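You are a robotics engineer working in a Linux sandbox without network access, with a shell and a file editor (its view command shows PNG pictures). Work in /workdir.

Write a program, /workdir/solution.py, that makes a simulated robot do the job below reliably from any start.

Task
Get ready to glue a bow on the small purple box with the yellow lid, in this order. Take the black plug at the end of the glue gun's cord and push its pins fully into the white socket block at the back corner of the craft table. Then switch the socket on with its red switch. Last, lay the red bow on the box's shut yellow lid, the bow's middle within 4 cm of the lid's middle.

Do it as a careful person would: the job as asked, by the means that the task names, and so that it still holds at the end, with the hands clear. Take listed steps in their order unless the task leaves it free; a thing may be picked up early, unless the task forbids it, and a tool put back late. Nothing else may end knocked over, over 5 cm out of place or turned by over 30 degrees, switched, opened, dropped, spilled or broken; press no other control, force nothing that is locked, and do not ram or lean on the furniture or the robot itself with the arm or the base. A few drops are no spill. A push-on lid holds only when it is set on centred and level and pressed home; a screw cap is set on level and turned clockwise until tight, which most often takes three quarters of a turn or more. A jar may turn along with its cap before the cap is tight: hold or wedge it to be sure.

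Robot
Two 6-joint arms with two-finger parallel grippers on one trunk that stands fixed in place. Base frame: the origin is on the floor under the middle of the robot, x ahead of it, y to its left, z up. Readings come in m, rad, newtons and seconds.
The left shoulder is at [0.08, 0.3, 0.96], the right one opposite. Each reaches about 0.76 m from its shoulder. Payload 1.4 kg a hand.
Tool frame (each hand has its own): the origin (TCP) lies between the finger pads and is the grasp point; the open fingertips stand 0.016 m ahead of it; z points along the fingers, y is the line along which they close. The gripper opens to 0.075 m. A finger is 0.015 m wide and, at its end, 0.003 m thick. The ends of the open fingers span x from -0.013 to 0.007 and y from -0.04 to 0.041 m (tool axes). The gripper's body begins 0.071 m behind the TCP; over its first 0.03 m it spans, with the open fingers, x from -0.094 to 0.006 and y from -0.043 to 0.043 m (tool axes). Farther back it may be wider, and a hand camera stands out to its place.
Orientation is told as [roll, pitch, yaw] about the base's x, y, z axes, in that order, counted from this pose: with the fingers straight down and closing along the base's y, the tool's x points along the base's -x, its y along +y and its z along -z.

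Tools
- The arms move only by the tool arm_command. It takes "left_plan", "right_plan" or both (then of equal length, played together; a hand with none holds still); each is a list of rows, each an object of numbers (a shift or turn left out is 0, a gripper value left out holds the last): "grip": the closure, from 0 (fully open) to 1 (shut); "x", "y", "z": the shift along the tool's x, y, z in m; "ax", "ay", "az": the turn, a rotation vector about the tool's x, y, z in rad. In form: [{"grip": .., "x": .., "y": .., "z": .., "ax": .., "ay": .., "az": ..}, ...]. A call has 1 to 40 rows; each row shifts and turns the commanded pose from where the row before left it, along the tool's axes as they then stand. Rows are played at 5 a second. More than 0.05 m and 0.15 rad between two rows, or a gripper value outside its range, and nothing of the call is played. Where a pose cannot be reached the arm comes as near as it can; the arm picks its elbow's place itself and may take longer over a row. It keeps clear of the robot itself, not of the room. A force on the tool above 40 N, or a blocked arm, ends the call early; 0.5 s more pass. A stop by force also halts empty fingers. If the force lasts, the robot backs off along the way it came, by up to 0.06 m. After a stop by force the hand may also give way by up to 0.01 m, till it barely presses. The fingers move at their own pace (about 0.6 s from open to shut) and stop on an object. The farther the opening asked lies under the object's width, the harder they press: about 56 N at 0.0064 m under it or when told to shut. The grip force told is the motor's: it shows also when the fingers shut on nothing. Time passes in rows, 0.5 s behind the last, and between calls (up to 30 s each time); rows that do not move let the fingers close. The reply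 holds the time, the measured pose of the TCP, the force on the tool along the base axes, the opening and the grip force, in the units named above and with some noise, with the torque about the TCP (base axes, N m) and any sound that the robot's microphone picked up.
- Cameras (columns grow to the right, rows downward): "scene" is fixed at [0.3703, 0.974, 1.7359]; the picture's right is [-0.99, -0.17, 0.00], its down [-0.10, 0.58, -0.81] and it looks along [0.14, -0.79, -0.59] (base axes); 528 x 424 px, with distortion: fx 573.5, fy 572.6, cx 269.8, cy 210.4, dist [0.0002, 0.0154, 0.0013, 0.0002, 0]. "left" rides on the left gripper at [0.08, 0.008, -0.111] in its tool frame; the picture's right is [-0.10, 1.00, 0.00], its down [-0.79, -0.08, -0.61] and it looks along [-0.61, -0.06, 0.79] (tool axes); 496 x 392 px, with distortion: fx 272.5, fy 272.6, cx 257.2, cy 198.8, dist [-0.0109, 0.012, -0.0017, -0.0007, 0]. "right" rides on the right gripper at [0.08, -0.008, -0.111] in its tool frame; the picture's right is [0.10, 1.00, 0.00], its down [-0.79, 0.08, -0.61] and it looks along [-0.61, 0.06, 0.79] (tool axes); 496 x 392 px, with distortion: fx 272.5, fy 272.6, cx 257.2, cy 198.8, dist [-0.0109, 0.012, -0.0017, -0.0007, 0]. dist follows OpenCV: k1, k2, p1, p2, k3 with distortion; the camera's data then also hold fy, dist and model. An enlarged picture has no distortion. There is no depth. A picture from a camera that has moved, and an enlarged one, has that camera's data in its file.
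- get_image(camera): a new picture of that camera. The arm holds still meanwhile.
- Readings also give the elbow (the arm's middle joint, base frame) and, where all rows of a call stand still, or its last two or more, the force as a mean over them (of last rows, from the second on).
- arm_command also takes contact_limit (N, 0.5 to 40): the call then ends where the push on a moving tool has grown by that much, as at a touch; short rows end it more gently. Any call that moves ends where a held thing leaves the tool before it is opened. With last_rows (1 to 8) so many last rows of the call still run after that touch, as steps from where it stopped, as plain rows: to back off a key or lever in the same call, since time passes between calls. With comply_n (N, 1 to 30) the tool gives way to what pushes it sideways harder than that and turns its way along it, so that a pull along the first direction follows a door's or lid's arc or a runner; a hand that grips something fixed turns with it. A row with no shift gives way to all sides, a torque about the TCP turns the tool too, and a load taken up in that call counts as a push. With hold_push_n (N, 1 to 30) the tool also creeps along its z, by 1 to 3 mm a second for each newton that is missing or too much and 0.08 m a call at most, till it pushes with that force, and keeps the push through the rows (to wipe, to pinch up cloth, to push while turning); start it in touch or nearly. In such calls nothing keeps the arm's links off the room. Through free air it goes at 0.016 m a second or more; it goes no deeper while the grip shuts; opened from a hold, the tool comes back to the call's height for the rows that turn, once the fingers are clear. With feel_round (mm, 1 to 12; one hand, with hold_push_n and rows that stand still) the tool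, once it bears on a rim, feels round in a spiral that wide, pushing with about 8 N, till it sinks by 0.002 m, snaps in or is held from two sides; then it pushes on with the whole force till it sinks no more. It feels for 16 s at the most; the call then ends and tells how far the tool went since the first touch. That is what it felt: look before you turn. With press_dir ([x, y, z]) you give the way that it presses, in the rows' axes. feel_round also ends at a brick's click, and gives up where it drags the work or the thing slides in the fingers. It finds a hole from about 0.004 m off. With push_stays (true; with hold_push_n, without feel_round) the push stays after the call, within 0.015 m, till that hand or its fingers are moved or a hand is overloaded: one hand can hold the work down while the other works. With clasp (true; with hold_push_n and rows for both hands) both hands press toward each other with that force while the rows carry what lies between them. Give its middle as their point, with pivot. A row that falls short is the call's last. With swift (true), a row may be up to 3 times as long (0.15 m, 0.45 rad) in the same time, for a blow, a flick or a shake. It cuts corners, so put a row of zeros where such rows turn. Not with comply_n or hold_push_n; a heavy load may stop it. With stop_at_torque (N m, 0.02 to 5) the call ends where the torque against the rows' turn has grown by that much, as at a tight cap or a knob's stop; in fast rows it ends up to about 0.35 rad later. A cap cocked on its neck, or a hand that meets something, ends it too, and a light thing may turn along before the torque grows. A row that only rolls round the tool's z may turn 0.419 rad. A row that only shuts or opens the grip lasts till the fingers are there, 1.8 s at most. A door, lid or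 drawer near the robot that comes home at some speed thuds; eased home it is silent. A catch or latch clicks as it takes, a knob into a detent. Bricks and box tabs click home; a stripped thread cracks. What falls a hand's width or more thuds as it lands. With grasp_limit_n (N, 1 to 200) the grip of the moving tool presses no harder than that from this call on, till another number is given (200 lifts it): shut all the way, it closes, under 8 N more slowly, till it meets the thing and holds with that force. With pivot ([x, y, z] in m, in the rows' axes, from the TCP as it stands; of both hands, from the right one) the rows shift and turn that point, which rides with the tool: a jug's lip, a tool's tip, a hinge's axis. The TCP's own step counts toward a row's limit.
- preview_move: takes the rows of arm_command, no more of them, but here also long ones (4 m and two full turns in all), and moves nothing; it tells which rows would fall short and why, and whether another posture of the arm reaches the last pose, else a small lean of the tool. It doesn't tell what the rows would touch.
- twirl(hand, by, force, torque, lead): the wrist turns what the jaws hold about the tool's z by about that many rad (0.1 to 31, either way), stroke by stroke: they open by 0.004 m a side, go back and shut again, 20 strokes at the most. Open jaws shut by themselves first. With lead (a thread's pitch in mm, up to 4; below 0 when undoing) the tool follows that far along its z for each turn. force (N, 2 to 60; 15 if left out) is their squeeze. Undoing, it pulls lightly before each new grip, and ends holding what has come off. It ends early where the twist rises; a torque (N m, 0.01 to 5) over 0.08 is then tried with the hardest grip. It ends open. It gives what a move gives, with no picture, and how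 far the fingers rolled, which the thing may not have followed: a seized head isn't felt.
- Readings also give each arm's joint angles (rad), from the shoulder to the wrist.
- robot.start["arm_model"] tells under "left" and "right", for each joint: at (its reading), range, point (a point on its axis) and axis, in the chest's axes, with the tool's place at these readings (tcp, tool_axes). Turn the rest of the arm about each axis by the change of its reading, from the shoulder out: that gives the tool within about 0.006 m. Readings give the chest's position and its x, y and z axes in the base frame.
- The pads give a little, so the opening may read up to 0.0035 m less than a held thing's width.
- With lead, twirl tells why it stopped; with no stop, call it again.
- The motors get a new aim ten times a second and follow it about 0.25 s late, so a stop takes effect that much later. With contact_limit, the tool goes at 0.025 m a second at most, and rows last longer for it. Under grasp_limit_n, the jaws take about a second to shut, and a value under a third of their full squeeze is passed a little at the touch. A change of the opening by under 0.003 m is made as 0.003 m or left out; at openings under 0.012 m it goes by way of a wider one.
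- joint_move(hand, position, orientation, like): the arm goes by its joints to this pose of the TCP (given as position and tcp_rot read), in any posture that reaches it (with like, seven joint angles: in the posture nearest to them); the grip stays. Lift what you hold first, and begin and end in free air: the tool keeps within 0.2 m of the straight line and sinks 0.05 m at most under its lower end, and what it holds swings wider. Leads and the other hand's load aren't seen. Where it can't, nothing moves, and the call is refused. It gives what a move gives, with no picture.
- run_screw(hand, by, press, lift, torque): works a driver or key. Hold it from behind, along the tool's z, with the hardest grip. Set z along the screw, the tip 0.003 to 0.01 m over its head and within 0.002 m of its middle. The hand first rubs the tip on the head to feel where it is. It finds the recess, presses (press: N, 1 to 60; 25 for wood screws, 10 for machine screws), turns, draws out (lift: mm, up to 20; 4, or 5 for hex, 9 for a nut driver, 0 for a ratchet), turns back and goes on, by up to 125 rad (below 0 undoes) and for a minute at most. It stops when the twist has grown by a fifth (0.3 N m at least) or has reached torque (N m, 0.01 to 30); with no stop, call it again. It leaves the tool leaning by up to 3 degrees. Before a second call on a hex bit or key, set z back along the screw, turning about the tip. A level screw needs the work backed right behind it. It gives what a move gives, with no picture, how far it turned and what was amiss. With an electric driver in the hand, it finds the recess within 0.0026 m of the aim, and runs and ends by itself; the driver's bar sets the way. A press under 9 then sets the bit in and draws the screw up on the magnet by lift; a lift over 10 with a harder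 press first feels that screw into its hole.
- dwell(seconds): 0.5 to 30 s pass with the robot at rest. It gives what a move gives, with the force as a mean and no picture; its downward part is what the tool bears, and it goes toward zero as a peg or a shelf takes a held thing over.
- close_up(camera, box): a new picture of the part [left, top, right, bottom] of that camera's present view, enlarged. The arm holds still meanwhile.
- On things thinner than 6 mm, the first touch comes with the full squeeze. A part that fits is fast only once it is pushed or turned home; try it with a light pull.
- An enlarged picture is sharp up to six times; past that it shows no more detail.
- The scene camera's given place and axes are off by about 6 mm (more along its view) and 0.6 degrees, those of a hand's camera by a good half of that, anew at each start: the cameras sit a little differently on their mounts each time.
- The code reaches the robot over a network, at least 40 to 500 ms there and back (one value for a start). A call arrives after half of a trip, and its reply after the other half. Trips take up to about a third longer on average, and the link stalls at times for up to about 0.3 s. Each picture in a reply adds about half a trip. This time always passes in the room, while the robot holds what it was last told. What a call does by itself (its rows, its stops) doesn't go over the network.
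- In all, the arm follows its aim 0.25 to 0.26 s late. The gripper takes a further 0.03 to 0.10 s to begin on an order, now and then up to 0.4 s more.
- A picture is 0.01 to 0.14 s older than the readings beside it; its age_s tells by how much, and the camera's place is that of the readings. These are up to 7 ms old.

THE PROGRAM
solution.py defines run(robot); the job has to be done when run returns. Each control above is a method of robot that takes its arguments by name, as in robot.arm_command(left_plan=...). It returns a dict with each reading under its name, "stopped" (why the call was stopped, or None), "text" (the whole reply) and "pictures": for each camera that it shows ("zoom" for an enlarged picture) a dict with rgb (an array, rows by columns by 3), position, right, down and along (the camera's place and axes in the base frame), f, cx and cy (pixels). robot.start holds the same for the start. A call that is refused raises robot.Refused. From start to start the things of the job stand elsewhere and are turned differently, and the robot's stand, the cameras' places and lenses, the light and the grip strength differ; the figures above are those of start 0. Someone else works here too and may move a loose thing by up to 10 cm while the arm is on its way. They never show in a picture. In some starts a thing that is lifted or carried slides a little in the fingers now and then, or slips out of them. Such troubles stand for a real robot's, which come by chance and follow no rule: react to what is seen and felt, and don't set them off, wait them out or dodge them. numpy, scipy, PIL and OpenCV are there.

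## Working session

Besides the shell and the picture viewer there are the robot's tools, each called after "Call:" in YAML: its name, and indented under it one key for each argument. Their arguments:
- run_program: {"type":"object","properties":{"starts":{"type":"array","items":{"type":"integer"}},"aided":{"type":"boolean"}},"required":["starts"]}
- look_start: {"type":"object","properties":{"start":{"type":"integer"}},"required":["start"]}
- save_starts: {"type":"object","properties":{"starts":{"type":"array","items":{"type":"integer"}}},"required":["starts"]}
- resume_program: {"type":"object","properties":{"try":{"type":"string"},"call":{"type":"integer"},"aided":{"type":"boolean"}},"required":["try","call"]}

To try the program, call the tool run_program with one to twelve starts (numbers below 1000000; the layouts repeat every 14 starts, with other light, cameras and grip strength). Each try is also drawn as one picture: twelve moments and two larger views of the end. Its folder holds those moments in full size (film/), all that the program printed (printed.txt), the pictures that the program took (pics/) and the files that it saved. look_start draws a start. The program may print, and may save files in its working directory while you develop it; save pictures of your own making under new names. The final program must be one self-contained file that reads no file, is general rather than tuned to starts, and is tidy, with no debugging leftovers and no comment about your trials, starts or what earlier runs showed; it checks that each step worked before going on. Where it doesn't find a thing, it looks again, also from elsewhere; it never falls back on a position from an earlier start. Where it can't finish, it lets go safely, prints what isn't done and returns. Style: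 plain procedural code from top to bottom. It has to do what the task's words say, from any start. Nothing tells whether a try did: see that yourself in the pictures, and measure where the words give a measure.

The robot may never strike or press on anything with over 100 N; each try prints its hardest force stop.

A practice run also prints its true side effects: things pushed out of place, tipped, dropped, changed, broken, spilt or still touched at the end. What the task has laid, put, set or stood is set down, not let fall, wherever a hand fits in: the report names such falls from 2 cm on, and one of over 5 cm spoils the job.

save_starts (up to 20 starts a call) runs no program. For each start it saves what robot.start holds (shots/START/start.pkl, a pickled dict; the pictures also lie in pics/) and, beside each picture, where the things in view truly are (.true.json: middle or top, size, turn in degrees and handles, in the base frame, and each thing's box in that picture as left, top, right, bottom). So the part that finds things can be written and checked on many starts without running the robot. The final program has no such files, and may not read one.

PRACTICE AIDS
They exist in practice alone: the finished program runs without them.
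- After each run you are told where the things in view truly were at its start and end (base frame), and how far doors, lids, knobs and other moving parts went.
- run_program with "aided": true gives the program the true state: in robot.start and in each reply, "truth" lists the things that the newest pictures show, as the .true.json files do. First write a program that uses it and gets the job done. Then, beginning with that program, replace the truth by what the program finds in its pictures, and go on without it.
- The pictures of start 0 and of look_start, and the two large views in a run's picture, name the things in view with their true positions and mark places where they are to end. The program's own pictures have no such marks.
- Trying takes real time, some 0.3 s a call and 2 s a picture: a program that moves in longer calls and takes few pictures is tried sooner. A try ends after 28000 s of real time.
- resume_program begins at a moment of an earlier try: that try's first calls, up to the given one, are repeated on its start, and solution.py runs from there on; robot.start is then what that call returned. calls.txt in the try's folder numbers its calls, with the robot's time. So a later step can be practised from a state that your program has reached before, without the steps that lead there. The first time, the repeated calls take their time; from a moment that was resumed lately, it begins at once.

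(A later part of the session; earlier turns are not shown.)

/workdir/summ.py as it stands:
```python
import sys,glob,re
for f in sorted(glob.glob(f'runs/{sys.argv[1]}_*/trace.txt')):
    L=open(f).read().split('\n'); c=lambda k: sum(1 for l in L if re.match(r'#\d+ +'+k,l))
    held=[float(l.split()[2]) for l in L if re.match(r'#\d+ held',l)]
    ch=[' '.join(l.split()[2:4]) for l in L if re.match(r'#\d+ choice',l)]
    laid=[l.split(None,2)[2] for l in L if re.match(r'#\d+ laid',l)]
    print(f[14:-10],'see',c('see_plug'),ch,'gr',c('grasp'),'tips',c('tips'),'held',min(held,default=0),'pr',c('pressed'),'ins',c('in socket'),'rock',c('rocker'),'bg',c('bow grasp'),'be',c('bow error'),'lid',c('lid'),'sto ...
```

Call:
run_program:
  starts: [110,111,112,113,122,125,119,118]

```text
start 110: the program ran to its end; ended at 213 s after 149 calls; force stops 1, the hardest at 40 N; side effects: none; picture: runs/025_start110/film.png
truly, at the start (base frame, m): glue gun plug middle [0.49, 0.012, 0.841], turned -162.0 degrees; table socket middle [0.63, 0.35, 0.791], turned -90.0 degrees; socket switch middle [0.63, 0.282, 0.803], turned to -11.0 degrees (shut -11.0, open 11.0); bow middle [0.525, -0.239, 0.825], turned 102.0 degrees; keepsake box middle [0.493, -0.4, 0.882], turned 5.0 degrees; ink pad middle [0.365, -0.2, 0.827], turned -93.0 degrees; rubber stamp middle [0.37, -0.1, 0.851], turned -82.0 degrees; stick-on gem middle [0.495, -0.13, 0.825], turned -90.0 degrees; glue gun cord middle [0.276, 0.338, 0.778]; backing card middle [0.495, -0.107, 0.82], turned -90.0 degrees; stick-on gem middle [0.495, -0.085, 0.825], turned -90.0 degrees; hot glue stick middle [0.49, 0.47, 0.867], slid to 0.0 (shut 0.0, open 0.049); top craft chest drawer middle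 [0.452, -0.18, 0.697], slid to 0.0 (shut 0.0, open 0.353); keepsake box lid middle [0.493, -0.404, 0.948], turned to -0.0 degrees (shut 0.0, open 110.0); glue gun middle [0.49, 0.554, 0.815], turned 90.0 degrees; sponge middle [0.62, -0.12, 0.836]
truly, at the end (base frame, m): glue gun plug middle [0.63, 0.35, 0.805], turned -90.0 degrees; table socket middle [0.63, 0.35, 0.791], turned -90.0 degrees; socket switch middle [0.63, 0.282, 0.803], turned to 11.0 degrees (shut -11.0, open 11.0); bow middle [0.497, -0.402, 0.956], turned 165.0 degrees; keepsake box middle [0.494, -0.398, 0.882], turned 5.0 degrees; keepsake box lid middle [0.494, -0.402, 0.948], turned to -0.0 degrees (shut 0.0, open 110.0); ink pad middle [0.365, -0.2, 0.827], turned -93.0 degrees; glue gun cord middle [0.288, 0.402, 0.768]; rubber stamp middle [0.37, -0.1, 0.851], turned -82.0 degrees; stick-on gem middle [0.495, -0.13, 0.825], turned -90.0 degrees; backing card middle [0.495, -0.107, 0.82], turned -90.0 degrees; stick-on gem middle [0.495, -0.085, 0.825], turned -90.0 degrees; dial middle [0.67, -0.23, 0.868], turned to 0.0 degrees (shut 0.0, open 355.0); paint bottle middle [0.648, -0.225, 1.336], turned -90.0 degrees; top craft chest drawer middle [0.452, -0.18, 0.697], slid to 0.0 (shut 0.0, open 0.353); kitchen timer middle [0.67, -0.23, 0.837], turned -90.0 degrees
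truly, parts that move: socket switch turns from -11 (shut) to 11 (open) degrees: -11 at the start, -11 to 11 on the way, 11 at the end; hot glue stick slides from 0 (shut) to 49 (open) mm: 0 at the start, 0 to 0 on the way, 0 at the end; top craft chest drawer slides from 0 (shut) to 353 (open) mm: 0 at the start, 0 to 0 on the way, 0 at the end; keepsake box lid turns from 0 (shut) to 110 (open) degrees: -0 at the start, -0 to -0 on the way, -0 at the end; glue gun trigger turns from 0 (shut) to 24 (open) degrees: -0 at the start, -0 to -0 on the way, -0 at the end; dial turns from 0 (shut) to 355 (open) degrees: 0 at the start, 0 to 0 on the way, 0 at the end; small spray bottle trigger turns from 0 (shut) to 20 (open) degrees: -0 at the start, -0 to -0 on the way, -0 at the end
All done.

start 111: the program ran to its end; ended at 229 s after 145 calls; force stops 0; side effects: none; picture: runs/025_start111/film.png
truly, at the start (base frame, m): glue gun plug middle [0.462, 0.134, 0.841], turned -22.0 degrees; table socket middle [0.58, 0.4, 0.791], turned -90.0 degrees; socket switch middle [0.58, 0.332, 0.803], turned to -11.0 degrees (shut -11.0, open 11.0); bow middle [0.484, -0.186, 0.825], turned -20.0 degrees; keepsake box middle [0.592, -0.417, 0.882], turned -24.0 degrees; ink pad middle [0.315, -0.15, 0.827], turned -93.0 degrees; glue gun cord middle [0.211, 0.361, 0.782]; hot glue stick middle [0.44, 0.52, 0.867], slid to 0.0 (shut 0.0, open 0.049); stick-on gem middle [0.445, -0.08, 0.825], turned -90.0 degrees; keepsake box lid middle [0.59, -0.421, 0.948], turned to -0.0 degrees (shut 0.0, open 110.0); dial middle [0.62, -0.18, 0.868], turned to 0.0 degrees (shut 0.0, open 355.0); top craft chest drawer middle [0.402, -0.13, 0.697],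 slid to 0.0 (shut 0.0, open 0.353); backing card middle [0.445, -0.057, 0.82], turned -90.0 degrees; kitchen timer middle [0.62, -0.18, 0.837], turned -90.0 degrees; bead jar middle [0.62, 0.17, 0.866], turned -90.0 degrees; bead jar lid middle [0.62, 0.17, 0.909], turned -90.0 degrees
truly, at the end (base frame, m): glue gun plug middle [0.58, 0.4, 0.805], turned -90.0 degrees; table socket middle [0.58, 0.4, 0.791], turned -90.0 degrees; socket switch middle [0.58, 0.332, 0.803], turned to 11.0 degrees (shut -11.0, open 11.0); bow middle [0.598, -0.427, 0.956], turned -17.0 degrees; keepsake box middle [0.59, -0.417, 0.882], turned -24.0 degrees; hot glue stick middle [0.44, 0.52, 0.867], slid to 0.0 (shut 0.0, open 0.049); keepsake box lid middle [0.588, -0.42, 0.948], turned to -0.0 degrees (shut 0.0, open 110.0); ink pad middle [0.315, -0.15, 0.827], turned -93.0 degrees; glue gun cord middle [0.254, 0.474, 0.767]; keepsake box drawer middle [0.583, -0.433, 0.842], slid to 0.0 (shut 0.0, open 0.095); bead jar lid middle [0.62, 0.17, 0.909], turned -90.0 degrees; rubber stamp middle [0.32, -0.05, 0.851], turned -82.0 degrees; paint bottle middle [0.569, 0.194, 1.336], turned -84.0 degrees; stick-on gem middle [0.445, -0.08, 0.825], turned -90.0 degrees; dial middle [0.62, -0.18, 0.868], turned to 0.0 degrees (shut 0.0, open 355.0); small spray bottle trigger middle [0.62, 0.081, 1.0], turned to -0.0 degrees (shut 0.0, open 20.0)
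truly, parts that move: socket switch turns from -11 (shut) to 11 (open) degrees: -11 at the start, -11 to 11 on the way, 11 at the end; hot glue stick slides from 0 (shut) to 49 (open) mm: 0 at the start, 0 to 0 on the way, 0 at the end; keepsake box lid turns from 0 (shut) to 110 (open) degrees: -0 at the start, -0 to -0 on the way, -0 at the end; dial turns from 0 (shut) to 355 (open) degrees: 0 at the start, 0 to 0 on the way, 0 at the end; top craft chest drawer slides from 0 (shut) to 353 (open) mm: 0 at the start, 0 to 0 on the way, 0 at the end; small spray bottle trigger turns from 0 (shut) to 20 (open) degrees: -0 at the start, -0 to -0 on the way, -0 at the end; keepsake box drawer slides from 0 (shut) to 95 (open) mm: 0 at the start, 0 to 0 on the way, 0 at the end
All done.

start 112: the program ran to its end; ended at 180 s after 136 calls; force stops 0; side effects: none; picture: runs/025_start112/film.png
truly, at the start (base frame, m): glue gun plug middle [0.576, 0.032, 0.841], turned -101.0 degrees; table socket middle [0.68, 0.35, 0.791], turned -90.0 degrees; socket switch middle [0.68, 0.282, 0.803], turned to -11.0 degrees (shut -11.0, open 11.0); bow middle [0.523, -0.25, 0.825], turned 162.0 degrees; keepsake box middle [0.516, -0.433, 0.882], turned 171.0 degrees; glue gun cord middle [0.324, 0.332, 0.78]; ink pad middle [0.415, -0.2, 0.827], turned -93.0 degrees; hot glue stick middle [0.54, 0.47, 0.867], slid to 0.0 (shut 0.0, open 0.049); rubber stamp middle [0.42, -0.1, 0.851], turned -82.0 degrees; keepsake box drawer middle [0.519, -0.415, 0.842], slid to 0.0 (shut 0.0, open 0.095); keepsake box lid middle [0.517, -0.429, 0.948], turned to -0.0 degrees (shut 0.0, open 110.0); glue gun middle [0.54, 0.554, 0.815], turned 90.0 degrees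; glue gun trigger middle [0.54, 0.547, 0.807], turned to -0.0 degrees (shut 0.0, open 24.0); top craft chest drawer middle [0.502, -0.18, 0.697], slid to 0.0 (shut 0.0, open 0.353); stick-on gem middle [0.545, -0.13, 0.825], turned -90.0 degrees; backing card middle [0.545, -0.107, 0.82], turned -90.0 degrees
truly, at the end (base frame, m): glue gun plug middle [0.68, 0.35, 0.805], turned -90.0 degrees; table socket middle [0.68, 0.35, 0.791], turned -90.0 degrees; socket switch middle [0.68, 0.282, 0.803], turned to 11.0 degrees (shut -11.0, open 11.0); bow middle [0.512, -0.43, 0.956], turned 163.0 degrees; keepsake box middle [0.516, -0.436, 0.882], turned 171.0 degrees; keepsake box lid middle [0.517, -0.432, 0.948], turned to -0.0 degrees (shut 0.0, open 110.0); keepsake box drawer middle [0.519, -0.418, 0.842], slid to 0.0 (shut 0.0, open 0.095); ink pad middle [0.415, -0.2, 0.827], turned -93.0 degrees; glue gun cord middle [0.351, 0.415, 0.767]; hot glue stick middle [0.54, 0.47, 0.867], slid to 0.0 (shut 0.0, open 0.049); rubber stamp middle [0.42, -0.1, 0.851], turned -82.0 degrees; glue gun middle [0.54, 0.554, 0.815], turned 90.0 degrees; glue gun trigger middle [0.54, 0.547, 0.807], turned to -0.0 degrees (shut 0.0, open 24.0); stick-on gem middle [0.545, -0.13, 0.825], turned -90.0 degrees; backing card middle [0.545, -0.107, 0.82], turned -90.0 degrees; stick-on gem middle [0.545, -0.085, 0.825], turned -90.0 degrees
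truly, parts that move: socket switch turns from -11 (shut) to 11 (open) degrees: -11 at the start, -11 to 11 on the way, 11 at the end; hot glue stick slides from 0 (shut) to 49 (open) mm: 0 at the start, 0 to 0 on the way, 0 at the end; keepsake box drawer slides from 0 (shut) to 95 (open) mm: 0 at the start, 0 to 0 on the way, 0 at the end; keepsake box lid turns from 0 (shut) to 110 (open) degrees: -0 at the start, -0 to -0 on the way, -0 at the end; glue gun trigger turns from 0 (shut) to 24 (open) degrees: -0 at the start, -0 to -0 on the way, -0 at the end; top craft chest drawer slides from 0 (shut) to 353 (open) mm: 0 at the start, 0 to 0 on the way, 0 at the end; small spray bottle trigger turns from 0 (shut) to 20 (open) degrees: -0 at the start, -0 to -0 on the way, -0 at the end; dial turns from 0 (shut) to 355 (open) degrees: 0 at the start, 0 to 0 on the way, 0 at the end
All done.

start 113: the program ran to its end; ended at 194 s after 143 calls; force stops 0; side effects: none; picture: runs/025_start113/film.png
truly, at the start (base frame, m): glue gun plug middle [0.454, 0.136, 0.841], turned -95.0 degrees; table socket middle [0.68, 0.35, 0.791], turned -90.0 degrees; socket switch middle [0.68, 0.282, 0.803], turned to -11.0 degrees (shut -11.0, open 11.0); bow middle [0.556, -0.231, 0.825], turned -18.0 degrees; keepsake box middle [0.54, -0.414, 0.882], turned -71.0 degrees; ink pad middle [0.415, -0.2, 0.827], turned -93.0 degrees; glue gun cord middle [0.274, 0.381, 0.774]; hot glue stick middle [0.54, 0.47, 0.867], slid to 0.0 (shut 0.0, open 0.049); rubber stamp middle [0.42, -0.1, 0.851], turned -82.0 degrees; keepsake box drawer middle [0.523, -0.42, 0.842], slid to 0.0 (shut 0.0, open 0.095); keepsake box lid middle [0.536, -0.415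, 0.948], turned to -0.0 degrees (shut 0.0, open 110.0); glue gun middle [0.54, 0.554, 0.815], turned 90.0 degrees; glue gun trigger middle [0.54, 0.547, 0.807], turned to -0.0 degrees (shut 0.0, open 24.0); top craft chest drawer middle [0.502, -0.18, 0.697], slid to 0.0 (shut 0.0, open 0.353); bead jar middle [0.72, 0.12, 0.866], turned -90.0 degrees; bead jar lid middle [0.72, 0.12, 0.909], turned -90.0 degrees
truly, at the end (base frame, m): glue gun plug middle [0.68, 0.35, 0.805], turned -90.0 degrees; table socket middle [0.68, 0.35, 0.791], turned -90.0 degrees; socket switch middle [0.68, 0.282, 0.803], turned to 11.0 degrees (shut -11.0, open 11.0); bow middle [0.538, -0.419, 0.956], turned -26.0 degrees; keepsake box middle [0.54, -0.416, 0.882], turned -71.0 degrees; keepsake box lid middle [0.537, -0.417, 0.948], turned to -0.0 degrees (shut 0.0, open 110.0); ink pad middle [0.415, -0.2, 0.827], turned -93.0 degrees; keepsake box drawer middle [0.523, -0.422, 0.842], slid to 0.0 (shut 0.0, open 0.095); glue gun cord middle [0.365, 0.425, 0.767]; hot glue stick middle [0.54, 0.47, 0.867], slid to 0.0 (shut 0.0, open 0.049); rubber stamp middle [0.42, -0.1, 0.851], turned -82.0 degrees; glue gun middle [0.54, 0.554, 0.815], turned 90.0 degrees; stick-on gem middle [0.545, -0.13, 0.825], turned -90.0 degrees; backing card middle [0.545, -0.107, 0.82], turned -90.0 degrees; stick-on gem middle [0.545, -0.085, 0.825], turned -90.0 degrees; top craft chest drawer middle [0.502, -0.18, 0.697], slid to 0.0 (shut 0.0, open 0.353)
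truly, parts that move: socket switch turns from -11 (shut) to 11 (open) degrees: -11 at the start, -11 to 11 on the way, 11 at the end; hot glue stick slides from 0 (shut) to 49 (open) mm: 0 at the start, 0 to 0 on the way, 0 at the end; keepsake box drawer slides from 0 (shut) to 95 (open) mm: 0 at the start, 0 to 0 on the way, 0 at the end; keepsake box lid turns from 0 (shut) to 110 (open) degrees: -0 at the start, -0 to -0 on the way, -0 at the end; glue gun trigger turns from 0 (shut) to 24 (open) degrees: -0 at the start, -0 to -0 on the way, -0 at the end; top craft chest drawer slides from 0 (shut) to 353 (open) mm: 0 at the start, 0 to 0 on the way, 0 at the end; small spray bottle trigger turns from 0 (shut) to 20 (open) degrees: -0 at the start, -0 to -0 on the way, -0 at the end; dial turns from 0 (shut) to 355 (open) degrees: 0 at the start, 0 to 0 on the way, 0 at the end
All done.

start 122: the program ran to its end; ended at 199 s after 149 calls; force stops 1, the hardest at 40 N; side effects: none; picture: runs/025_start122/film.png
truly, at the start (base frame, m): glue gun plug middle [0.523, 0.078, 0.841], turned -108.0 degrees; table socket middle [0.58, 0.4, 0.791], turned -90.0 degrees; socket switch middle [0.58, 0.332, 0.803], turned to -11.0 degrees (shut -11.0, open 11.0); bow middle [0.53, -0.151, 0.825], turned -10.0 degrees; keepsake box middle [0.589, -0.394, 0.882], turned -74.0 degrees; ink pad middle [0.315, -0.15, 0.827], turned -93.0 degrees; glue gun cord middle [0.245, 0.378, 0.781]; keepsake box drawer middle [0.572, -0.399, 0.842], slid to 0.0 (shut 0.0, open 0.095); keepsake box lid middle [0.585, -0.395, 0.948], turned to -0.0 degrees (shut 0.0, open 110.0); stick-on gem middle [0.445, -0.08, 0.825], turned -90.0 degrees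; top craft chest drawer middle [0.402, -0.13, 0.697], slid to 0.0 (shut 0.0, open 0.353); dial middle [0.62, -0.18, 0.868], turned to 0.0 degrees (shut 0.0, open 355.0); backing card middle [0.445, -0.057, 0.82], turned -90.0 degrees; bead jar lid middle [0.62, 0.17, 0.909], turned -90.0 degrees; bead jar middle [0.62, 0.17, 0.866], turned -90.0 degrees; kitchen timer middle [0.62, -0.18, 0.837], turned -90.0 degrees
truly, at the end (base frame, m): glue gun plug middle [0.58, 0.4, 0.805], turned -90.0 degrees; table socket middle [0.58, 0.4, 0.791], turned -90.0 degrees; socket switch middle [0.58, 0.332, 0.803], turned to 11.0 degrees (shut -11.0, open 11.0); bow middle [0.597, -0.392, 0.956], turned -26.0 degrees; keepsake box middle [0.588, -0.391, 0.882], turned -74.0 degrees; keepsake box lid middle [0.585, -0.392, 0.948], turned to -0.0 degrees (shut 0.0, open 110.0); ink pad middle [0.315, -0.15, 0.827], turned -93.0 degrees; keepsake box drawer middle [0.571, -0.396, 0.842], slid to 0.0 (shut 0.0, open 0.095); glue gun cord middle [0.245, 0.457, 0.767]; glue gun middle [0.44, 0.604, 0.815], turned 90.0 degrees; bead jar lid middle [0.62, 0.17, 0.909], turned -90.0 degrees; rubber stamp middle [0.32, -0.05, 0.851], turned -82.0 degrees; paint bottle middle [0.569, 0.194, 1.336], turned -84.0 degrees; stick-on gem middle [0.445, -0.08, 0.825], turned -90.0 degrees; dial middle [0.62, -0.18, 0.868], turned to 0.0 degrees (shut 0.0, open 355.0); backing card middle [0.445, -0.057, 0.82], turned -90.0 degrees
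truly, parts that move: socket switch turns from -11 (shut) to 11 (open) degrees: -11 at the start, -11 to 11 on the way, 11 at the end; keepsake box drawer slides from 0 (shut) to 95 (open) mm: 0 at the start, 0 to 0 on the way, 0 at the end; keepsake box lid turns from 0 (shut) to 110 (open) degrees: -0 at the start, -0 to -0 on the way, -0 at the end; top craft chest drawer slides from 0 (shut) to 353 (open) mm: 0 at the start, 0 to 0 on the way, 0 at the end; dial turns from 0 (shut) to 355 (open) degrees: 0 at the start, 0 to 0 on the way, 0 at the end
All done.

start 125: the program ran to its end; ended at 197 s after 152 calls; force stops 0; side effects: none; picture: runs/025_start125/film.png
truly, at the start (base frame, m): glue gun plug middle [0.462, 0.134, 0.841], turned -22.0 degrees; table socket middle [0.58, 0.4, 0.791], turned -90.0 degrees; socket switch middle [0.58, 0.332, 0.803], turned to -11.0 degrees (shut -11.0, open 11.0); bow middle [0.484, -0.186, 0.825], turned -20.0 degrees; keepsake box middle [0.592, -0.417, 0.882], turned -24.0 degrees; ink pad middle [0.315, -0.15, 0.827], turned -93.0 degrees; glue gun cord middle [0.211, 0.361, 0.782]; stick-on gem middle [0.445, -0.08, 0.825], turned -90.0 degrees; keepsake box lid middle [0.59, -0.421, 0.948], turned to -0.0 degrees (shut 0.0, open 110.0); dial middle [0.62, -0.18, 0.868], turned to 0.0 degrees (shut 0.0, open 355.0); top craft chest drawer middle [0.402, -0.13, 0.697], slid to 0.0 (shut 0.0, open 0.353); backing card middle [0.445, -0.057, 0.82], turned -90.0 degrees; kitchen timer middle [0.62, -0.18, 0.837], turned -90.0 degrees; bead jar lid middle [0.62, 0.17, 0.909], turned -90.0 degrees; bead jar middle [0.62, 0.17, 0.866], turned -90.0 degrees; rubber stamp middle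 [0.32, -0.05, 0.851], turned -82.0 degrees
truly, at the end (base frame, m): glue gun plug middle [0.58, 0.4, 0.805], turned -90.0 degrees; table socket middle [0.58, 0.4, 0.791], turned -90.0 degrees; socket switch middle [0.58, 0.332, 0.803], turned to 11.0 degrees (shut -11.0, open 11.0); bow middle [0.598, -0.431, 0.956], turned -19.0 degrees; keepsake box middle [0.588, -0.415, 0.882], turned -24.0 degrees; keepsake box lid middle [0.587, -0.419, 0.948], turned to -0.0 degrees (shut 0.0, open 110.0); ink pad middle [0.315, -0.15, 0.827], turned -93.0 degrees; glue gun cord middle [0.254, 0.474, 0.767]; keepsake box drawer middle [0.581, -0.432, 0.842], slid to 0.0 (shut 0.0, open 0.095); glue gun middle [0.44, 0.604, 0.815], turned 90.0 degrees; bead jar lid middle [0.62, 0.17, 0.909], turned -90.0 degrees; rubber stamp middle [0.32, -0.05, 0.851], turned -82.0 degrees; paint bottle middle [0.569, 0.194, 1.336], turned -84.0 degrees; stick-on gem middle [0.445, -0.08, 0.825], turned -90.0 degrees; dial middle [0.62, -0.18, 0.868], turned to 0.0 degrees (shut 0.0, open 355.0); glue bottle middle [0.62, -0.28, 1.377], turned -84.0 degrees
truly, parts that move: socket switch turns from -11 (shut) to 11 (open) degrees: -11 at the start, -11 to 11 on the way, 11 at the end; keepsake box lid turns from 0 (shut) to 110 (open) degrees: -0 at the start, -0 to -0 on the way, -0 at the end; dial turns from 0 (shut) to 355 (open) degrees: 0 at the start, 0 to 0 on the way, 0 at the end; top craft chest drawer slides from 0 (shut) to 353 (open) mm: 0 at the start, 0 to 0 on the way, 0 at the end; keepsake box drawer slides from 0 (shut) to 95 (open) mm: 0 at the start, 0 to 0 on the way, 0 at the end
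All done.

start 119: the program ran to its end; ended at 217 s after 140 calls; force stops 0; side effects: none; picture: runs/025_start119/film.png
truly, at the start (base frame, m): glue gun plug middle [0.535, 0.14, 0.841], turned 154.0 degrees; table socket middle [0.68, 0.4, 0.791], turned -90.0 degrees; socket switch middle [0.68, 0.332, 0.803], turned to -11.0 degrees (shut -11.0, open 11.0); bow middle [0.426, -0.27, 0.825], turned -45.0 degrees; keepsake box middle [0.624, -0.43, 0.882], turned -82.0 degrees; ink pad middle [0.415, -0.15, 0.827], turned -93.0 degrees; glue gun cord middle [0.335, 0.409, 0.775]; keepsake box drawer middle [0.606, -0.433, 0.842], slid to 0.0 (shut 0.0, open 0.095); rubber stamp middle [0.42, -0.05, 0.851], turned -82.0 degrees; hot glue stick middle [0.54, 0.52, 0.867], slid to 0.0 (shut 0.0, open 0.049); keepsake box lid middle [0.62, -0.431, 0.948], turned to -0.0 degrees (shut 0.0, open 110.0); stick-on gem middle [0.545, -0.08, 0.825], turned -90.0 degrees; top craft chest drawer middle [0.502, -0.13, 0.697], slid to 0.0 (shut 0.0, open 0.353); backing card middle [0.545, -0.057, 0.82], turned -90.0 degrees; stick-on gem middle [0.545, -0.035, 0.825], turned -90.0 degrees; glue gun middle [0.54, 0.604, 0.815], turned 90.0 degrees
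truly, at the end (base frame, m): glue gun plug middle [0.68, 0.4, 0.805], turned 90.0 degrees; table socket middle [0.68, 0.4, 0.791], turned -90.0 degrees; socket switch middle [0.68, 0.332, 0.803], turned to 11.0 degrees (shut -11.0, open 11.0); bow middle [0.618, -0.429, 0.956], turned -39.0 degrees; keepsake box middle [0.622, -0.424, 0.882], turned -82.0 degrees; keepsake box lid middle [0.618, -0.425, 0.948], turned to -0.0 degrees (shut 0.0, open 110.0); ink pad middle [0.415, -0.15, 0.827], turned -93.0 degrees; hot glue stick middle [0.54, 0.52, 0.867], slid to 0.0 (shut 0.0, open 0.049); glue gun cord middle [0.447, 0.471, 0.767]; keepsake box drawer middle [0.604, -0.427, 0.842], slid to 0.0003 (shut 0.0, open 0.095); glue gun middle [0.54, 0.604, 0.815], turned 90.0 degrees; rubber stamp middle [0.42, -0.05, 0.851], turned -82.0 degrees; stick-on gem middle [0.545, -0.08, 0.825], turned -90.0 degrees; backing card middle [0.545, -0.057, 0.82], turned -90.0 degrees
truly, parts that move: socket switch turns from -11 (shut) to 11 (open) degrees: -11 at the start, -11 to 11 on the way, 11 at the end; keepsake box drawer slides from 0 (shut) to 95 (open) mm: 0 at the start, 0 to 0.3 on the way, 0.3 at the end; hot glue stick slides from 0 (shut) to 49 (open) mm: 0 at the start, 0 to 0 on the way, 0 at the end; keepsake box lid turns from 0 (shut) to 110 (open) degrees: -0 at the start, -0 to -0 on the way, -0 at the end; top craft chest drawer slides from 0 (shut) to 353 (open) mm: 0 at the start, 0 to 0 on the way, 0 at the end; small spray bottle trigger turns from 0 (shut) to 20 (open) degrees: -0 at the start, -0 to -0 on the way, -0 at the end; dial turns from 0 (shut) to 355 (open) degrees: 0 at the start, 0 to 0 on the way, 0 at the end
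All done.

start 118: the program ran to its end; ended at 207 s after 154 calls; force stops 0; side effects: none; picture: runs/025_start118/film.png
truly, at the start (base frame, m): glue gun plug middle [0.431, 0.054, 0.841], turned -124.0 degrees; table socket middle [0.58, 0.35, 0.791], turned -90.0 degrees; socket switch middle [0.58, 0.282, 0.803], turned to -11.0 degrees (shut -11.0, open 11.0); bow middle [0.397, -0.238, 0.825], turned 121.0 degrees; keepsake box middle [0.411, -0.443, 0.882], turned 170.0 degrees; keepsake box drawer middle [0.414, -0.425, 0.842], slid to 0.0 (shut 0.0, open 0.095); ink pad middle [0.315, -0.2, 0.827], turned -93.0 degrees; keepsake box lid middle [0.412, -0.439, 0.948], turned to -0.0 degrees (shut 0.0, open 110.0); hot glue stick middle [0.44, 0.47, 0.867], slid to 0.0 (shut 0.0, open 0.049); stick-on gem middle [0.445, -0.13, 0.825], turned -90.0 degrees; backing card middle [0.445, -0.107, 0.82], turned -90.0 degrees; top craft chest drawer middle [0.402, -0.18, 0.697], slid to 0.0 (shut 0.0, open 0.353); rubber stamp middle [0.32, -0.1, 0.851], turned -82.0 degrees; glue gun cord middle [0.217, 0.35, 0.776]; stick-on gem middle [0.445, -0.085, 0.825], turned -90.0 degrees; dial middle [0.62, -0.23, 0.868], turned to 0.0 degrees (shut 0.0, open 355.0)
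truly, at the end (base frame, m): glue gun plug middle [0.58, 0.35, 0.805], turned -90.0 degrees; table socket middle [0.58, 0.35, 0.791], turned -90.0 degrees; socket switch middle [0.58, 0.282, 0.803], turned to 11.0 degrees (shut -11.0, open 11.0); bow middle [0.433, -0.447, 0.956], turned 159.0 degrees; keepsake box middle [0.414, -0.442, 0.882], turned 170.0 degrees; keepsake box lid middle [0.414, -0.439, 0.948], turned to -0.0 degrees (shut 0.0, open 110.0); keepsake box drawer middle [0.417, -0.425, 0.842], slid to 0.0 (shut 0.0, open 0.095); hot glue stick middle [0.44, 0.47, 0.867], slid to 0.0 (shut 0.0, open 0.049); ink pad middle [0.315, -0.2, 0.827], turned -93.0 degrees; glue gun cord middle [0.253, 0.414, 0.768]; glue gun middle [0.44, 0.554, 0.815], turned 90.0 degrees; rubber stamp middle [0.32, -0.1, 0.851], turned -82.0 degrees; stick-on gem middle [0.445, -0.13, 0.825], turned -90.0 degrees; backing card middle [0.445, -0.107, 0.82], turned -90.0 degrees; dial middle [0.62, -0.23, 0.868], turned to 0.0 degrees (shut 0.0, open 355.0); stick-on gem middle [0.445, -0.085, 0.825], turned -90.0 degrees
truly, parts that move: socket switch turns from -11 (shut) to 11 (open) degrees: -11 at the start, -11 to 11 on the way, 11 at the end; keepsake box drawer slides from 0 (shut) to 95 (open) mm: 0 at the start, 0 to 0 on the way, 0 at the end; keepsake box lid turns from 0 (shut) to 110 (open) degrees: -0 at the start, -0 to -0 on the way, -0 at the end; hot glue stick slides from 0 (shut) to 49 (open) mm: 0 at the start, 0 to 0 on the way, 0 at the end; top craft chest drawer slides from 0 (shut) to 353 (open) mm: 0 at the start, 0 to 0 on the way, 0 at the end; dial turns from 0 (shut) to 355 (open) degrees: 0 at the start, 0 to 0 on the way, 0 at the end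; small spray bottle trigger turns from 0 (shut) to 20 (open) degrees: -0 at the start, -0 to -0 on the way, -0 at the end
All done.
```

```bash
cd /workdir && python3 summ.py 025 && cat build.py && wc -l src/*
```

```text
110 see 8 ['0 36'] gr 8 tips 10 held 0.69 pr 2 ins 1 rock 2 bg 1 be 3 lid 4 stops #70lB #71lF ['[-1.8 -0.3 7.0] True'] #71snap #88click
111 see 4 ['0 36'] gr 3 tips 10 held 0.66 pr 1 ins 1 rock 2 bg 2 be 4 lid 5 stops #58lB ['[5.0 -5.2 7.0] True'] #58snap #71click
112 see 2 ['0 42'] gr 4 tips 11 held 0.67 pr 1 ins 1 rock 2 bg 1 be 3 lid 4 stops #58lB ['[-9.4 4.2 7.0] True'] #58snap #72click
113 see 6 ['0 42'] gr 5 tips 12 held 0.7 pr 2 ins 1 rock 2 bg 1 be 3 lid 4 stops #67lB #68lB ['[-2.3 -1.1 7.0] True'] #68snap #83click
118 see 2 ['0 36'] gr 6 tips 12 held 0.67 pr 1 ins 1 rock 2 bg 2 be 4 lid 5 stops  ['[15.3 -6.1 7.0] True'] #64snap #77click
119 see 2 ['180 48'] gr 5 tips 15 held 0.72 pr 1 ins 1 rock 2 bg 1 be 3 lid 4 stops #67lB ['[-4.6 -4.1 7.0] True'] #67snap #81click
122 see 2 ['0 36'] gr 4 tips 12 held 0.68 pr 1 ins 1 rock 2 bg 1 be 4 lid 4 stops #60lF ['[7.1 -3.0 7.0] True'] #60snap #74click
125 see 4 ['0 36'] gr 6 tips 10 held 0.71 pr 1 ins 1 rock 2 bg 2 be 4 lid 5 stops #61lB ['[7.4 -10.5 7.0] True'] #61snap #75click
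import sys,glob
src=''.join(open(f).read() for f in sorted(glob.glob('/workdir/src/[0-9]*.py')))
if len(sys.argv)>1 and sys.argv[1]=='final':
    src=''.join(l for l in src.splitlines(True) if not l.rstrip().endswith('#D'))
else:
    src+=open('/workdir/src/dev.py').read()
    open('/workdir/devsol.py','w').write('OFFLINE=1\n'+src)
compile(src,'solution.py','exec')
open('/workdir/solution.py','w').write(src)
print(len(src.splitlines()),'lines')
   81 src/00_head.py
  266 src/10_arms.py
  170 src/20_pics.py
  120 src/30_socket.py
  155 src/40_plug.py
  287 src/50_plugin.py
   33 src/60_switch.py
  224 src/70_bow.py
   30 src/90_run.py
   69 src/dev.py
 1435 total
```

```bash
cd /workdir && cat src/00_head.py src/10_arms.py
```

```text
"""Plug in the glue gun, switch the socket on, and lay the red bow on the yellow lid.

The left hand does the plug and the switch, the right hand the bow. The readings
of a hand are some degrees and millimetres off, so every fine step is steered by
the hand's own camera, against things of known shape.
"""
import cv2
import numpy as np
from scipy.ndimage import map_coordinates
from scipy.optimize import least_squares
from scipy.spatial.transform import Rotation

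# Furniture and things (m).
CHEST_Z, TABLE_Z, FACE_Z, LID_Z, SHELF_Z = 0.82, 0.76, 0.802, 0.951, 1.26
SHELF_EDGE, CHEST_EDGE = -0.04, -0.13           # x and y from the socket's middle
BLOCK_AT, BLOCK_HALF = np.array([0, -0.026]), np.array([0.042, 0.068])
RING_RADIUS, HOLE_RADIUS, PIN_OFFSET = 0.02475, 0.003, 0.0095
ROCKER_AT = np.array([0, -0.068, 0])            # from the socket's middle; +x is its ON end
ROCKER_LENGTH = 0.036
PLUG_HALF, PLUG_ROUND = np.array([0.01965, 0.01765, 0.01165]), 0.006
PIN_TIPS = np.array([0, 0, -0.031])             # plug axes: the cord leaves along -x, the pins point along -z
PIN_RADIUS, SLEEVE_RADIUS, SLEEVE_END = 0.0024, 0.0053, -0.032
LID_HALF, LID_THICKNESS = np.array([0.1, 0.07]), 0.006
BOW_HEIGHT = 0.007                              # of the middle of its loops
BOW_Z = CHEST_Z + BOW_HEIGHT

# The arms.
JOINTS = [0, 1, 3, 4, 5, 6]
STIFFNESS = np.array([80.0, 80, 80, 10, 10, 10])            # N m per rad that a joint lags its aim
FRICTION = np.array([3.0, 17, 11, 9, 5, 5]) / 1000          # lag at which a joint begins to move (rad)
FINGERS_DOWN = np.diag([-1.0, 1, -1])
FULL_OPENING = 0.075
CARRYING_Z = {'left': 0.915, 'right': 1.02}
FINGERTIP = np.array([0.002, 0, 0.016])                     # tool axes
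FINGER_OUTLINE = np.array([(-27.7, 0, -15), (-8.1, 0, 12), (4.9, 0, 16),    # as its camera sees it; y from the pad
                           (4.9, 3.6, 16), (4.4, 7.1, -4), (6, 12.3, -25)]) / 1000
WRIST, WRIST_RADIUS = np.array([-0.086, 0, -0.165]), 0.1     # the wrist's motor, with room to spare
BODY_BALLS = [(0.09, 0, -0.118, 0.025), (-0.045, 0, -0.14, 0.04), (-0.07, 0, -0.21, 0.06),  # places and radii
              *[(x, y, -0.093, 0.008) for x in (0, -0.044, -0.088) for y in (0.036, -0.036)]]
FINGER_BALLS = [(-0.003, 0, 0.008, 0.005), (-0.035, 0.006, -0.025, 0.008), (0, 0.006, -0.025, 0.008),
                *[(x, 0.019, -0.06, 0.008) for x in (0, -0.044, -0.088)]]                   # y from the pad
UP = np.array([0.0, 0, 1])

state = {}      # the robot, its latest readings and the cameras' data
arms = {}       # for each hand: its model, its aim, and the correction of its readings
heard = []      # what the microphone has picked up


class GiveUp(Exception):
    """A step could not be done."""


def unit(v):
    return v / np.linalg.norm(v, axis=-1, keepdims=True)


def turn(vector):
    return Rotation.from_rotvec(vector).as_matrix()


def turn_vector(matrix):
    return Rotation.from_matrix(matrix).as_rotvec()


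def about_z(degrees):
    return turn([0, 0, np.radians(degrees)])


def about_y(degrees):
    return turn([0, np.radians(degrees), 0])


def heading(v):
    return np.degrees(np.arctan2(v[1], v[0]))


def leaning(azimuth, lean):
    """Tool axes with the fingers leaning from straight down toward an azimuth (degrees)."""
    return about_z(azimuth) @ about_y(-lean) @ FINGERS_DOWN


# ---------------------------------------------------------------- arms

def call(name, **arguments):
    reply = getattr(state['robot'], name)(**arguments)
    state.update(reply)
    heard.extend(line for line in reply['text'].splitlines() if line.startswith('heard'))
    return reply


def set_up(robot):
    state.update(robot.start, robot=robot, cameras=robot.start['pictures'], shelf_x=0.5)
    chest = np.array(robot.start['chest position'])
    for hand in ('left', 'right'):
        model = robot.start['arm_model'][hand]
        limits = np.array(model['range'])[JOINTS] + [0.04, -0.04]
        limits[2, 0] = 0.45                     # the elbow stays bent
        p, R = read_pose(hand)
        t, axes = camera_pose(robot.start['pictures'][hand])
        arms[hand] = dict(at=np.array(model['at'])[JOINTS], limits=limits,
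                          points=np.array(model['point'])[JOINTS] + chest,
                          axes=unit(np.array(model['axis'])[JOINTS]),
                          tcp=np.array(model['tcp']) + chest,
                          tool=Rotation.from_matrix(np.array(model['tool_axes']).T).as_matrix(),
                          lens=R.T @ (t - p), lens_axes=axes @ R,
                          turn=np.eye(3), shift=np.zeros(3), aim_known=False)
        arms[hand]['aim'] = joints(hand)


def read_pose(hand):
    R = Rotation.from_euler('xyz', state[hand + '_tcp_rot']).as_matrix() @ FINGERS_DOWN
    return np.array(state[hand + '_position']), R


def pose(hand):
    """The tool's pose, with what the camera has shown of the readings' error put right."""
    p, R = read_pose(hand)
    return p + arms[hand]['shift'], arms[hand]['turn'] @ R


def forward(hand, q):
    """The pose read at these joint angles, and its Jacobian."""
    arm = arms[hand]
    R, t, points, axes = np.eye(3), np.zeros(3), [], []
    for point, axis, step in zip(arm['points'], arm['axes'], turn(arm['axes'] * (q - arm['at'])[:, None])):
        points.append(R @ point + t)
        axes.append(R @ axis)
        t, R = R @ (point - step @ point) + t, R @ step
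    p = R @ arm['tcp'] + t
    return p, R @ arm['tool'], np.vstack([np.cross(axes, p - np.array(points)).T, np.transpose(axes)])


def inverse(hand, p, R, q):
    """Joint angles, from q on, that come nearest to reading this pose, and whether they get there."""
    low, high = arms[hand]['limits'].T
    for _ in range(40):
        here, axes, J = forward(hand, q)
        error = np.r_[p - here, turn_vector(R @ axes.T)]
        miss = np.linalg.norm(error)
        if miss < 1e-5:
            break
        J[3:], error[3:] = 0.2 * J[3:], 0.2 * error[3:]
        step = np.linalg.solve(J.T @ J + 1e-5 * np.eye(6), J.T @ error)
        J[:, ((q <= low) & (step < 0)) | ((q >= high) & (step > 0))] = 0
        step = np.linalg.solve(J.T @ J + 1e-5 * np.eye(6), J.T @ error)
        q = np.clip(q + step / max(1, np.abs(step).max() / 0.3), low, high)
        if np.abs(step).max() < 1e-6:
            break
    return q, miss < 0.001


def joints(hand):
    """The joint angles now, finer than their own readings."""
    q = np.array(state[hand + '_joint angles'])[JOINTS]
    p, R = read_pose(hand)
    here, axes, J = forward(hand, q)
    return q + np.linalg.solve(J.T @ J + 1e-5 * np.eye(6), J.T @ np.r_[p - here, turn_vector(R @ axes.T)])


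def solve(hand, p, R, q):
    return inverse(hand, p - arms[hand]['shift'], arms[hand]['turn'].T @ R, q)


def under_shelf(hand, q):
    """Whether the wrist's motor, which does not roll with the tool, comes too near the shelf at these joint angles."""
    p, R, _ = forward(hand, np.r_[q[:5], 0])
    x, _, z = p + R @ WRIST
    return np.hypot(max(state['shelf_x'] - x, 0), max(SHELF_Z - z, 0)) < WRIST_RADIUS


def clear_of_shelf(hand, p, R, q):
    """Joint angles, from q on, for this pose, with the tool leaning as far as the shelf makes needful."""
    for lean in range(0, 50, 2):
        q = solve(hand, p, about_y(-lean) @ R, q)[0]
        if not under_shelf(hand, q):
            break
    return q


def hand_balls(p, R, opening):
    """The middles and radii of balls that make up a hand at this pose."""
    balls = np.array(BODY_BALLS + [(x, side * (y + opening / 2), z, radius)
                                   for x, y, z, radius in FINGER_BALLS for side in (1, -1)])
    return p + balls[:, :3] @ R.T, balls[:, 3]


def room(hand, p, R):
    """How far the joints are from their limits at this pose (rad); negative out of reach."""
    q, reached = solve(hand, p, R, np.array([0, 0.7, 1.4, 0.6, 1.57, 0]))
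    low, high = arms[hand]['limits'].T
    return np.minimum(q - low, high - q).min() if reached and not under_shelf(hand, q) else -1.0


def rows_between(hand, start, end):
    """The rows that take the aim from one set of joint angles to another."""
    (p, R, _), (there, axes, _) = forward(hand, start), forward(hand, end)
    values = np.r_[R.T @ (there - p), turn_vector(R.T @ axes)]
    if np.linalg.norm(values[:3]) < 0.046 and np.linalg.norm(values[3:]) < 0.135:
        return [dict(zip(('x', 'y', 'z', 'ax', 'ay', 'az'), values.tolist()))]
    middle = (start + end) / 2
    return rows_between(hand, start, middle) + rows_between(hand, middle, end)


def send(hand, aims, **options):
    """Play a list of joint aims, a row each or more. Returns why it stopped, or None."""
    arm = arms[hand]
    rows = [row for start, end in zip([arm['aim']] + aims, aims) for row in rows_between(hand, start, end)]
    for first in range(0, len(rows), 40):
        stopped = call('arm_command', **{hand + '_plan': rows[first:first + 40]}, **options)['stopped']
        if stopped:
            trace('stop', hand, stopped)  #D
            arm.update(aim=joints(hand), aim_known=False)
            return stopped
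    arm['aim'] = aims[-1]
    return None


def renew_aim(hand):
    """Rows are relative, so after a stop the aim is set anew by one absolute move (in free air)."""
    arm = arms[hand]
    if not arm['aim_known']:
        p, R, _ = forward(hand, arm['aim'])
        try:
            call('joint_move', hand=hand, position=p.tolist(),
                 orientation=Rotation.from_matrix(R @ FINGERS_DOWN).as_euler('xyz').tolist())
            arm['aim_known'] = not state['stopped']
        except state['robot'].Refused as refusal:
            print('the aim was not renewed:', refusal)


def travel(hand, p, R, pace=0.03, **options):
    """Go straight to a pose, leading each joint by its friction. Returns why it stopped, or None."""
    here, axes = pose(hand)
    swing = turn_vector(R @ axes.T)
    count = int(max(np.linalg.norm(p - here), 0.3 * np.linalg.norm(swing)) / pace) + 1
    q = joints(hand)
    lead, aims = np.clip(arms[hand]['aim'] - q, -FRICTION, FRICTION), []
    for s in np.arange(1, count + 1) / count:
        last, q = q, clear_of_shelf(hand, here + s * (p - here), turn(s * swing) @ axes, q)
        lead = np.clip(lead + q - last, -FRICTION, FRICTION)
        aims.append(q + lead)
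    return send(hand, aims + aims[-1:], **options)


def nudge(hand, shift, swing=(0, 0, 0)):
    """Move the aim a little, with no more joint travel than is needed."""
    arm = arms[hand]
    weights = 1 / np.array([0.001] * 3 + [0.008] * 3)
    J = forward(hand, joints(hand))[2] * weights[:, None]
    step = np.linalg.solve(J.T @ J + np.eye(6) / 0.03 ** 2, J.T @ (np.r_[shift, swing] * weights))
    return send(hand, [arm['aim'] + step] * 2)


def press(hand, newtons):
    """Press straight down for a moment and let up again.

    The joints are soft, the wrist most of all, so each is aimed past its place
    by just the torque that it has to bear; else the tool would skate forward.
    """
    q = joints(hand)
    load = -forward(hand, q)[2][2] * newtons / STIFFNESS
    ramp = np.linspace(0, 1, 4 + newtons // 10)
    return send(hand, [q + s * load for s in np.r_[ramp[1:], 1, 1, ramp[-2::-1], 0]])


def touch_down(hand, p, lowest):
    """Lower the tool toward p in small steps till it meets something. False if it sinks to lowest under p.

    The aim has to go some centimetres on, or the joints' friction would pass for a touch.
    """
    heights, sounds = [pose(hand)[0][2]], len(heard)
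    while heights[-1] > p[2] - lowest and len(heights) < 30:
        if nudge(hand, np.r_[0.3 * (p - pose(hand)[0])[:2], -0.004]) or len(heard) > sounds:
            return True
        heights.append(pose(hand)[0][2])
        if len(heights) > 6 and heights[-7] - heights[-1] < 0.003:
            trace('down', (np.array(heights) - p[2]) * 1000)  #D
            nudge(hand, 0.016 * UP)
            return True
    return False


def back_off(hand, distance):
    """Draw the fingers up and back from what they stand round."""
    p, R = pose(hand)
    travel(hand, p + distance * unit(UP - R[:, 2]), R, pace=0.015)
    renew_aim(hand)


def grip(hand, opening, **options):
    call('arm_command', **{hand + '_plan': [{'grip': 1 - opening / FULL_OPENING}]}, **options)
    if state['stopped']:
        arms[hand].update(aim=joints(hand), aim_known=False)
    return state[hand + '_finger_gap']


def rise(hand, z):
    p, R = pose(hand)
    return travel(hand, np.r_[p[:2], z], R) if p[2] < z - 0.01 else None


def cross_over(hand, p, R, z):
    """Go to a pose by way of a height that is clear of the things between."""
    stopped = rise(hand, z) or travel(hand, np.r_[p[:2], max(p[2], z)], R)
    if not stopped:
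        renew_aim(hand)
    return stopped or (travel(hand, p, R) if p[2] < z - 0.002 else None)


def take_hold(hand, **options):
    """Shut the fingers on a thing, and note where it came from."""
    arms[hand]['origin'] = read_pose(hand)
    grip(hand, 0, **options)


def holds(hand):
    return state[hand + '_finger_force'] > 5 and state[hand + '_finger_gap'] > 0.004


def let_go(hand):
    """Open the fingers, if they are shut, and draw them clear."""
    if state[hand + '_finger_gap'] < 0.042:
        grip(hand, state[hand + '_finger_gap'] + 0.025)
    back_off(hand, 0.06)


def set_down(hand, p, R):
    """Carry what the hand holds to a pose of the tool and lower it till it rests."""
    if holds(hand):
        cross_over(hand, p + 0.025 * UP, R, CARRYING_Z[hand])
    if holds(hand):
        touch_down(hand, p, 0.03)


def put_back(hand):
    """Set what the hand holds down where it came from, and let go."""
    if holds(hand):
        p, R = arms[hand]['origin']
        set_down(hand, p + arms[hand]['shift'], arms[hand]['turn'] @ R)
    let_go(hand)


def park(hand):
    rise(hand, min(pose(hand)[0][2] + 0.06, 1.0))
    cross_over(hand, np.array([0.33, 0.36 if hand == 'left' else -0.36, 1.07]), leaning(0, 25), 1.0)
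```

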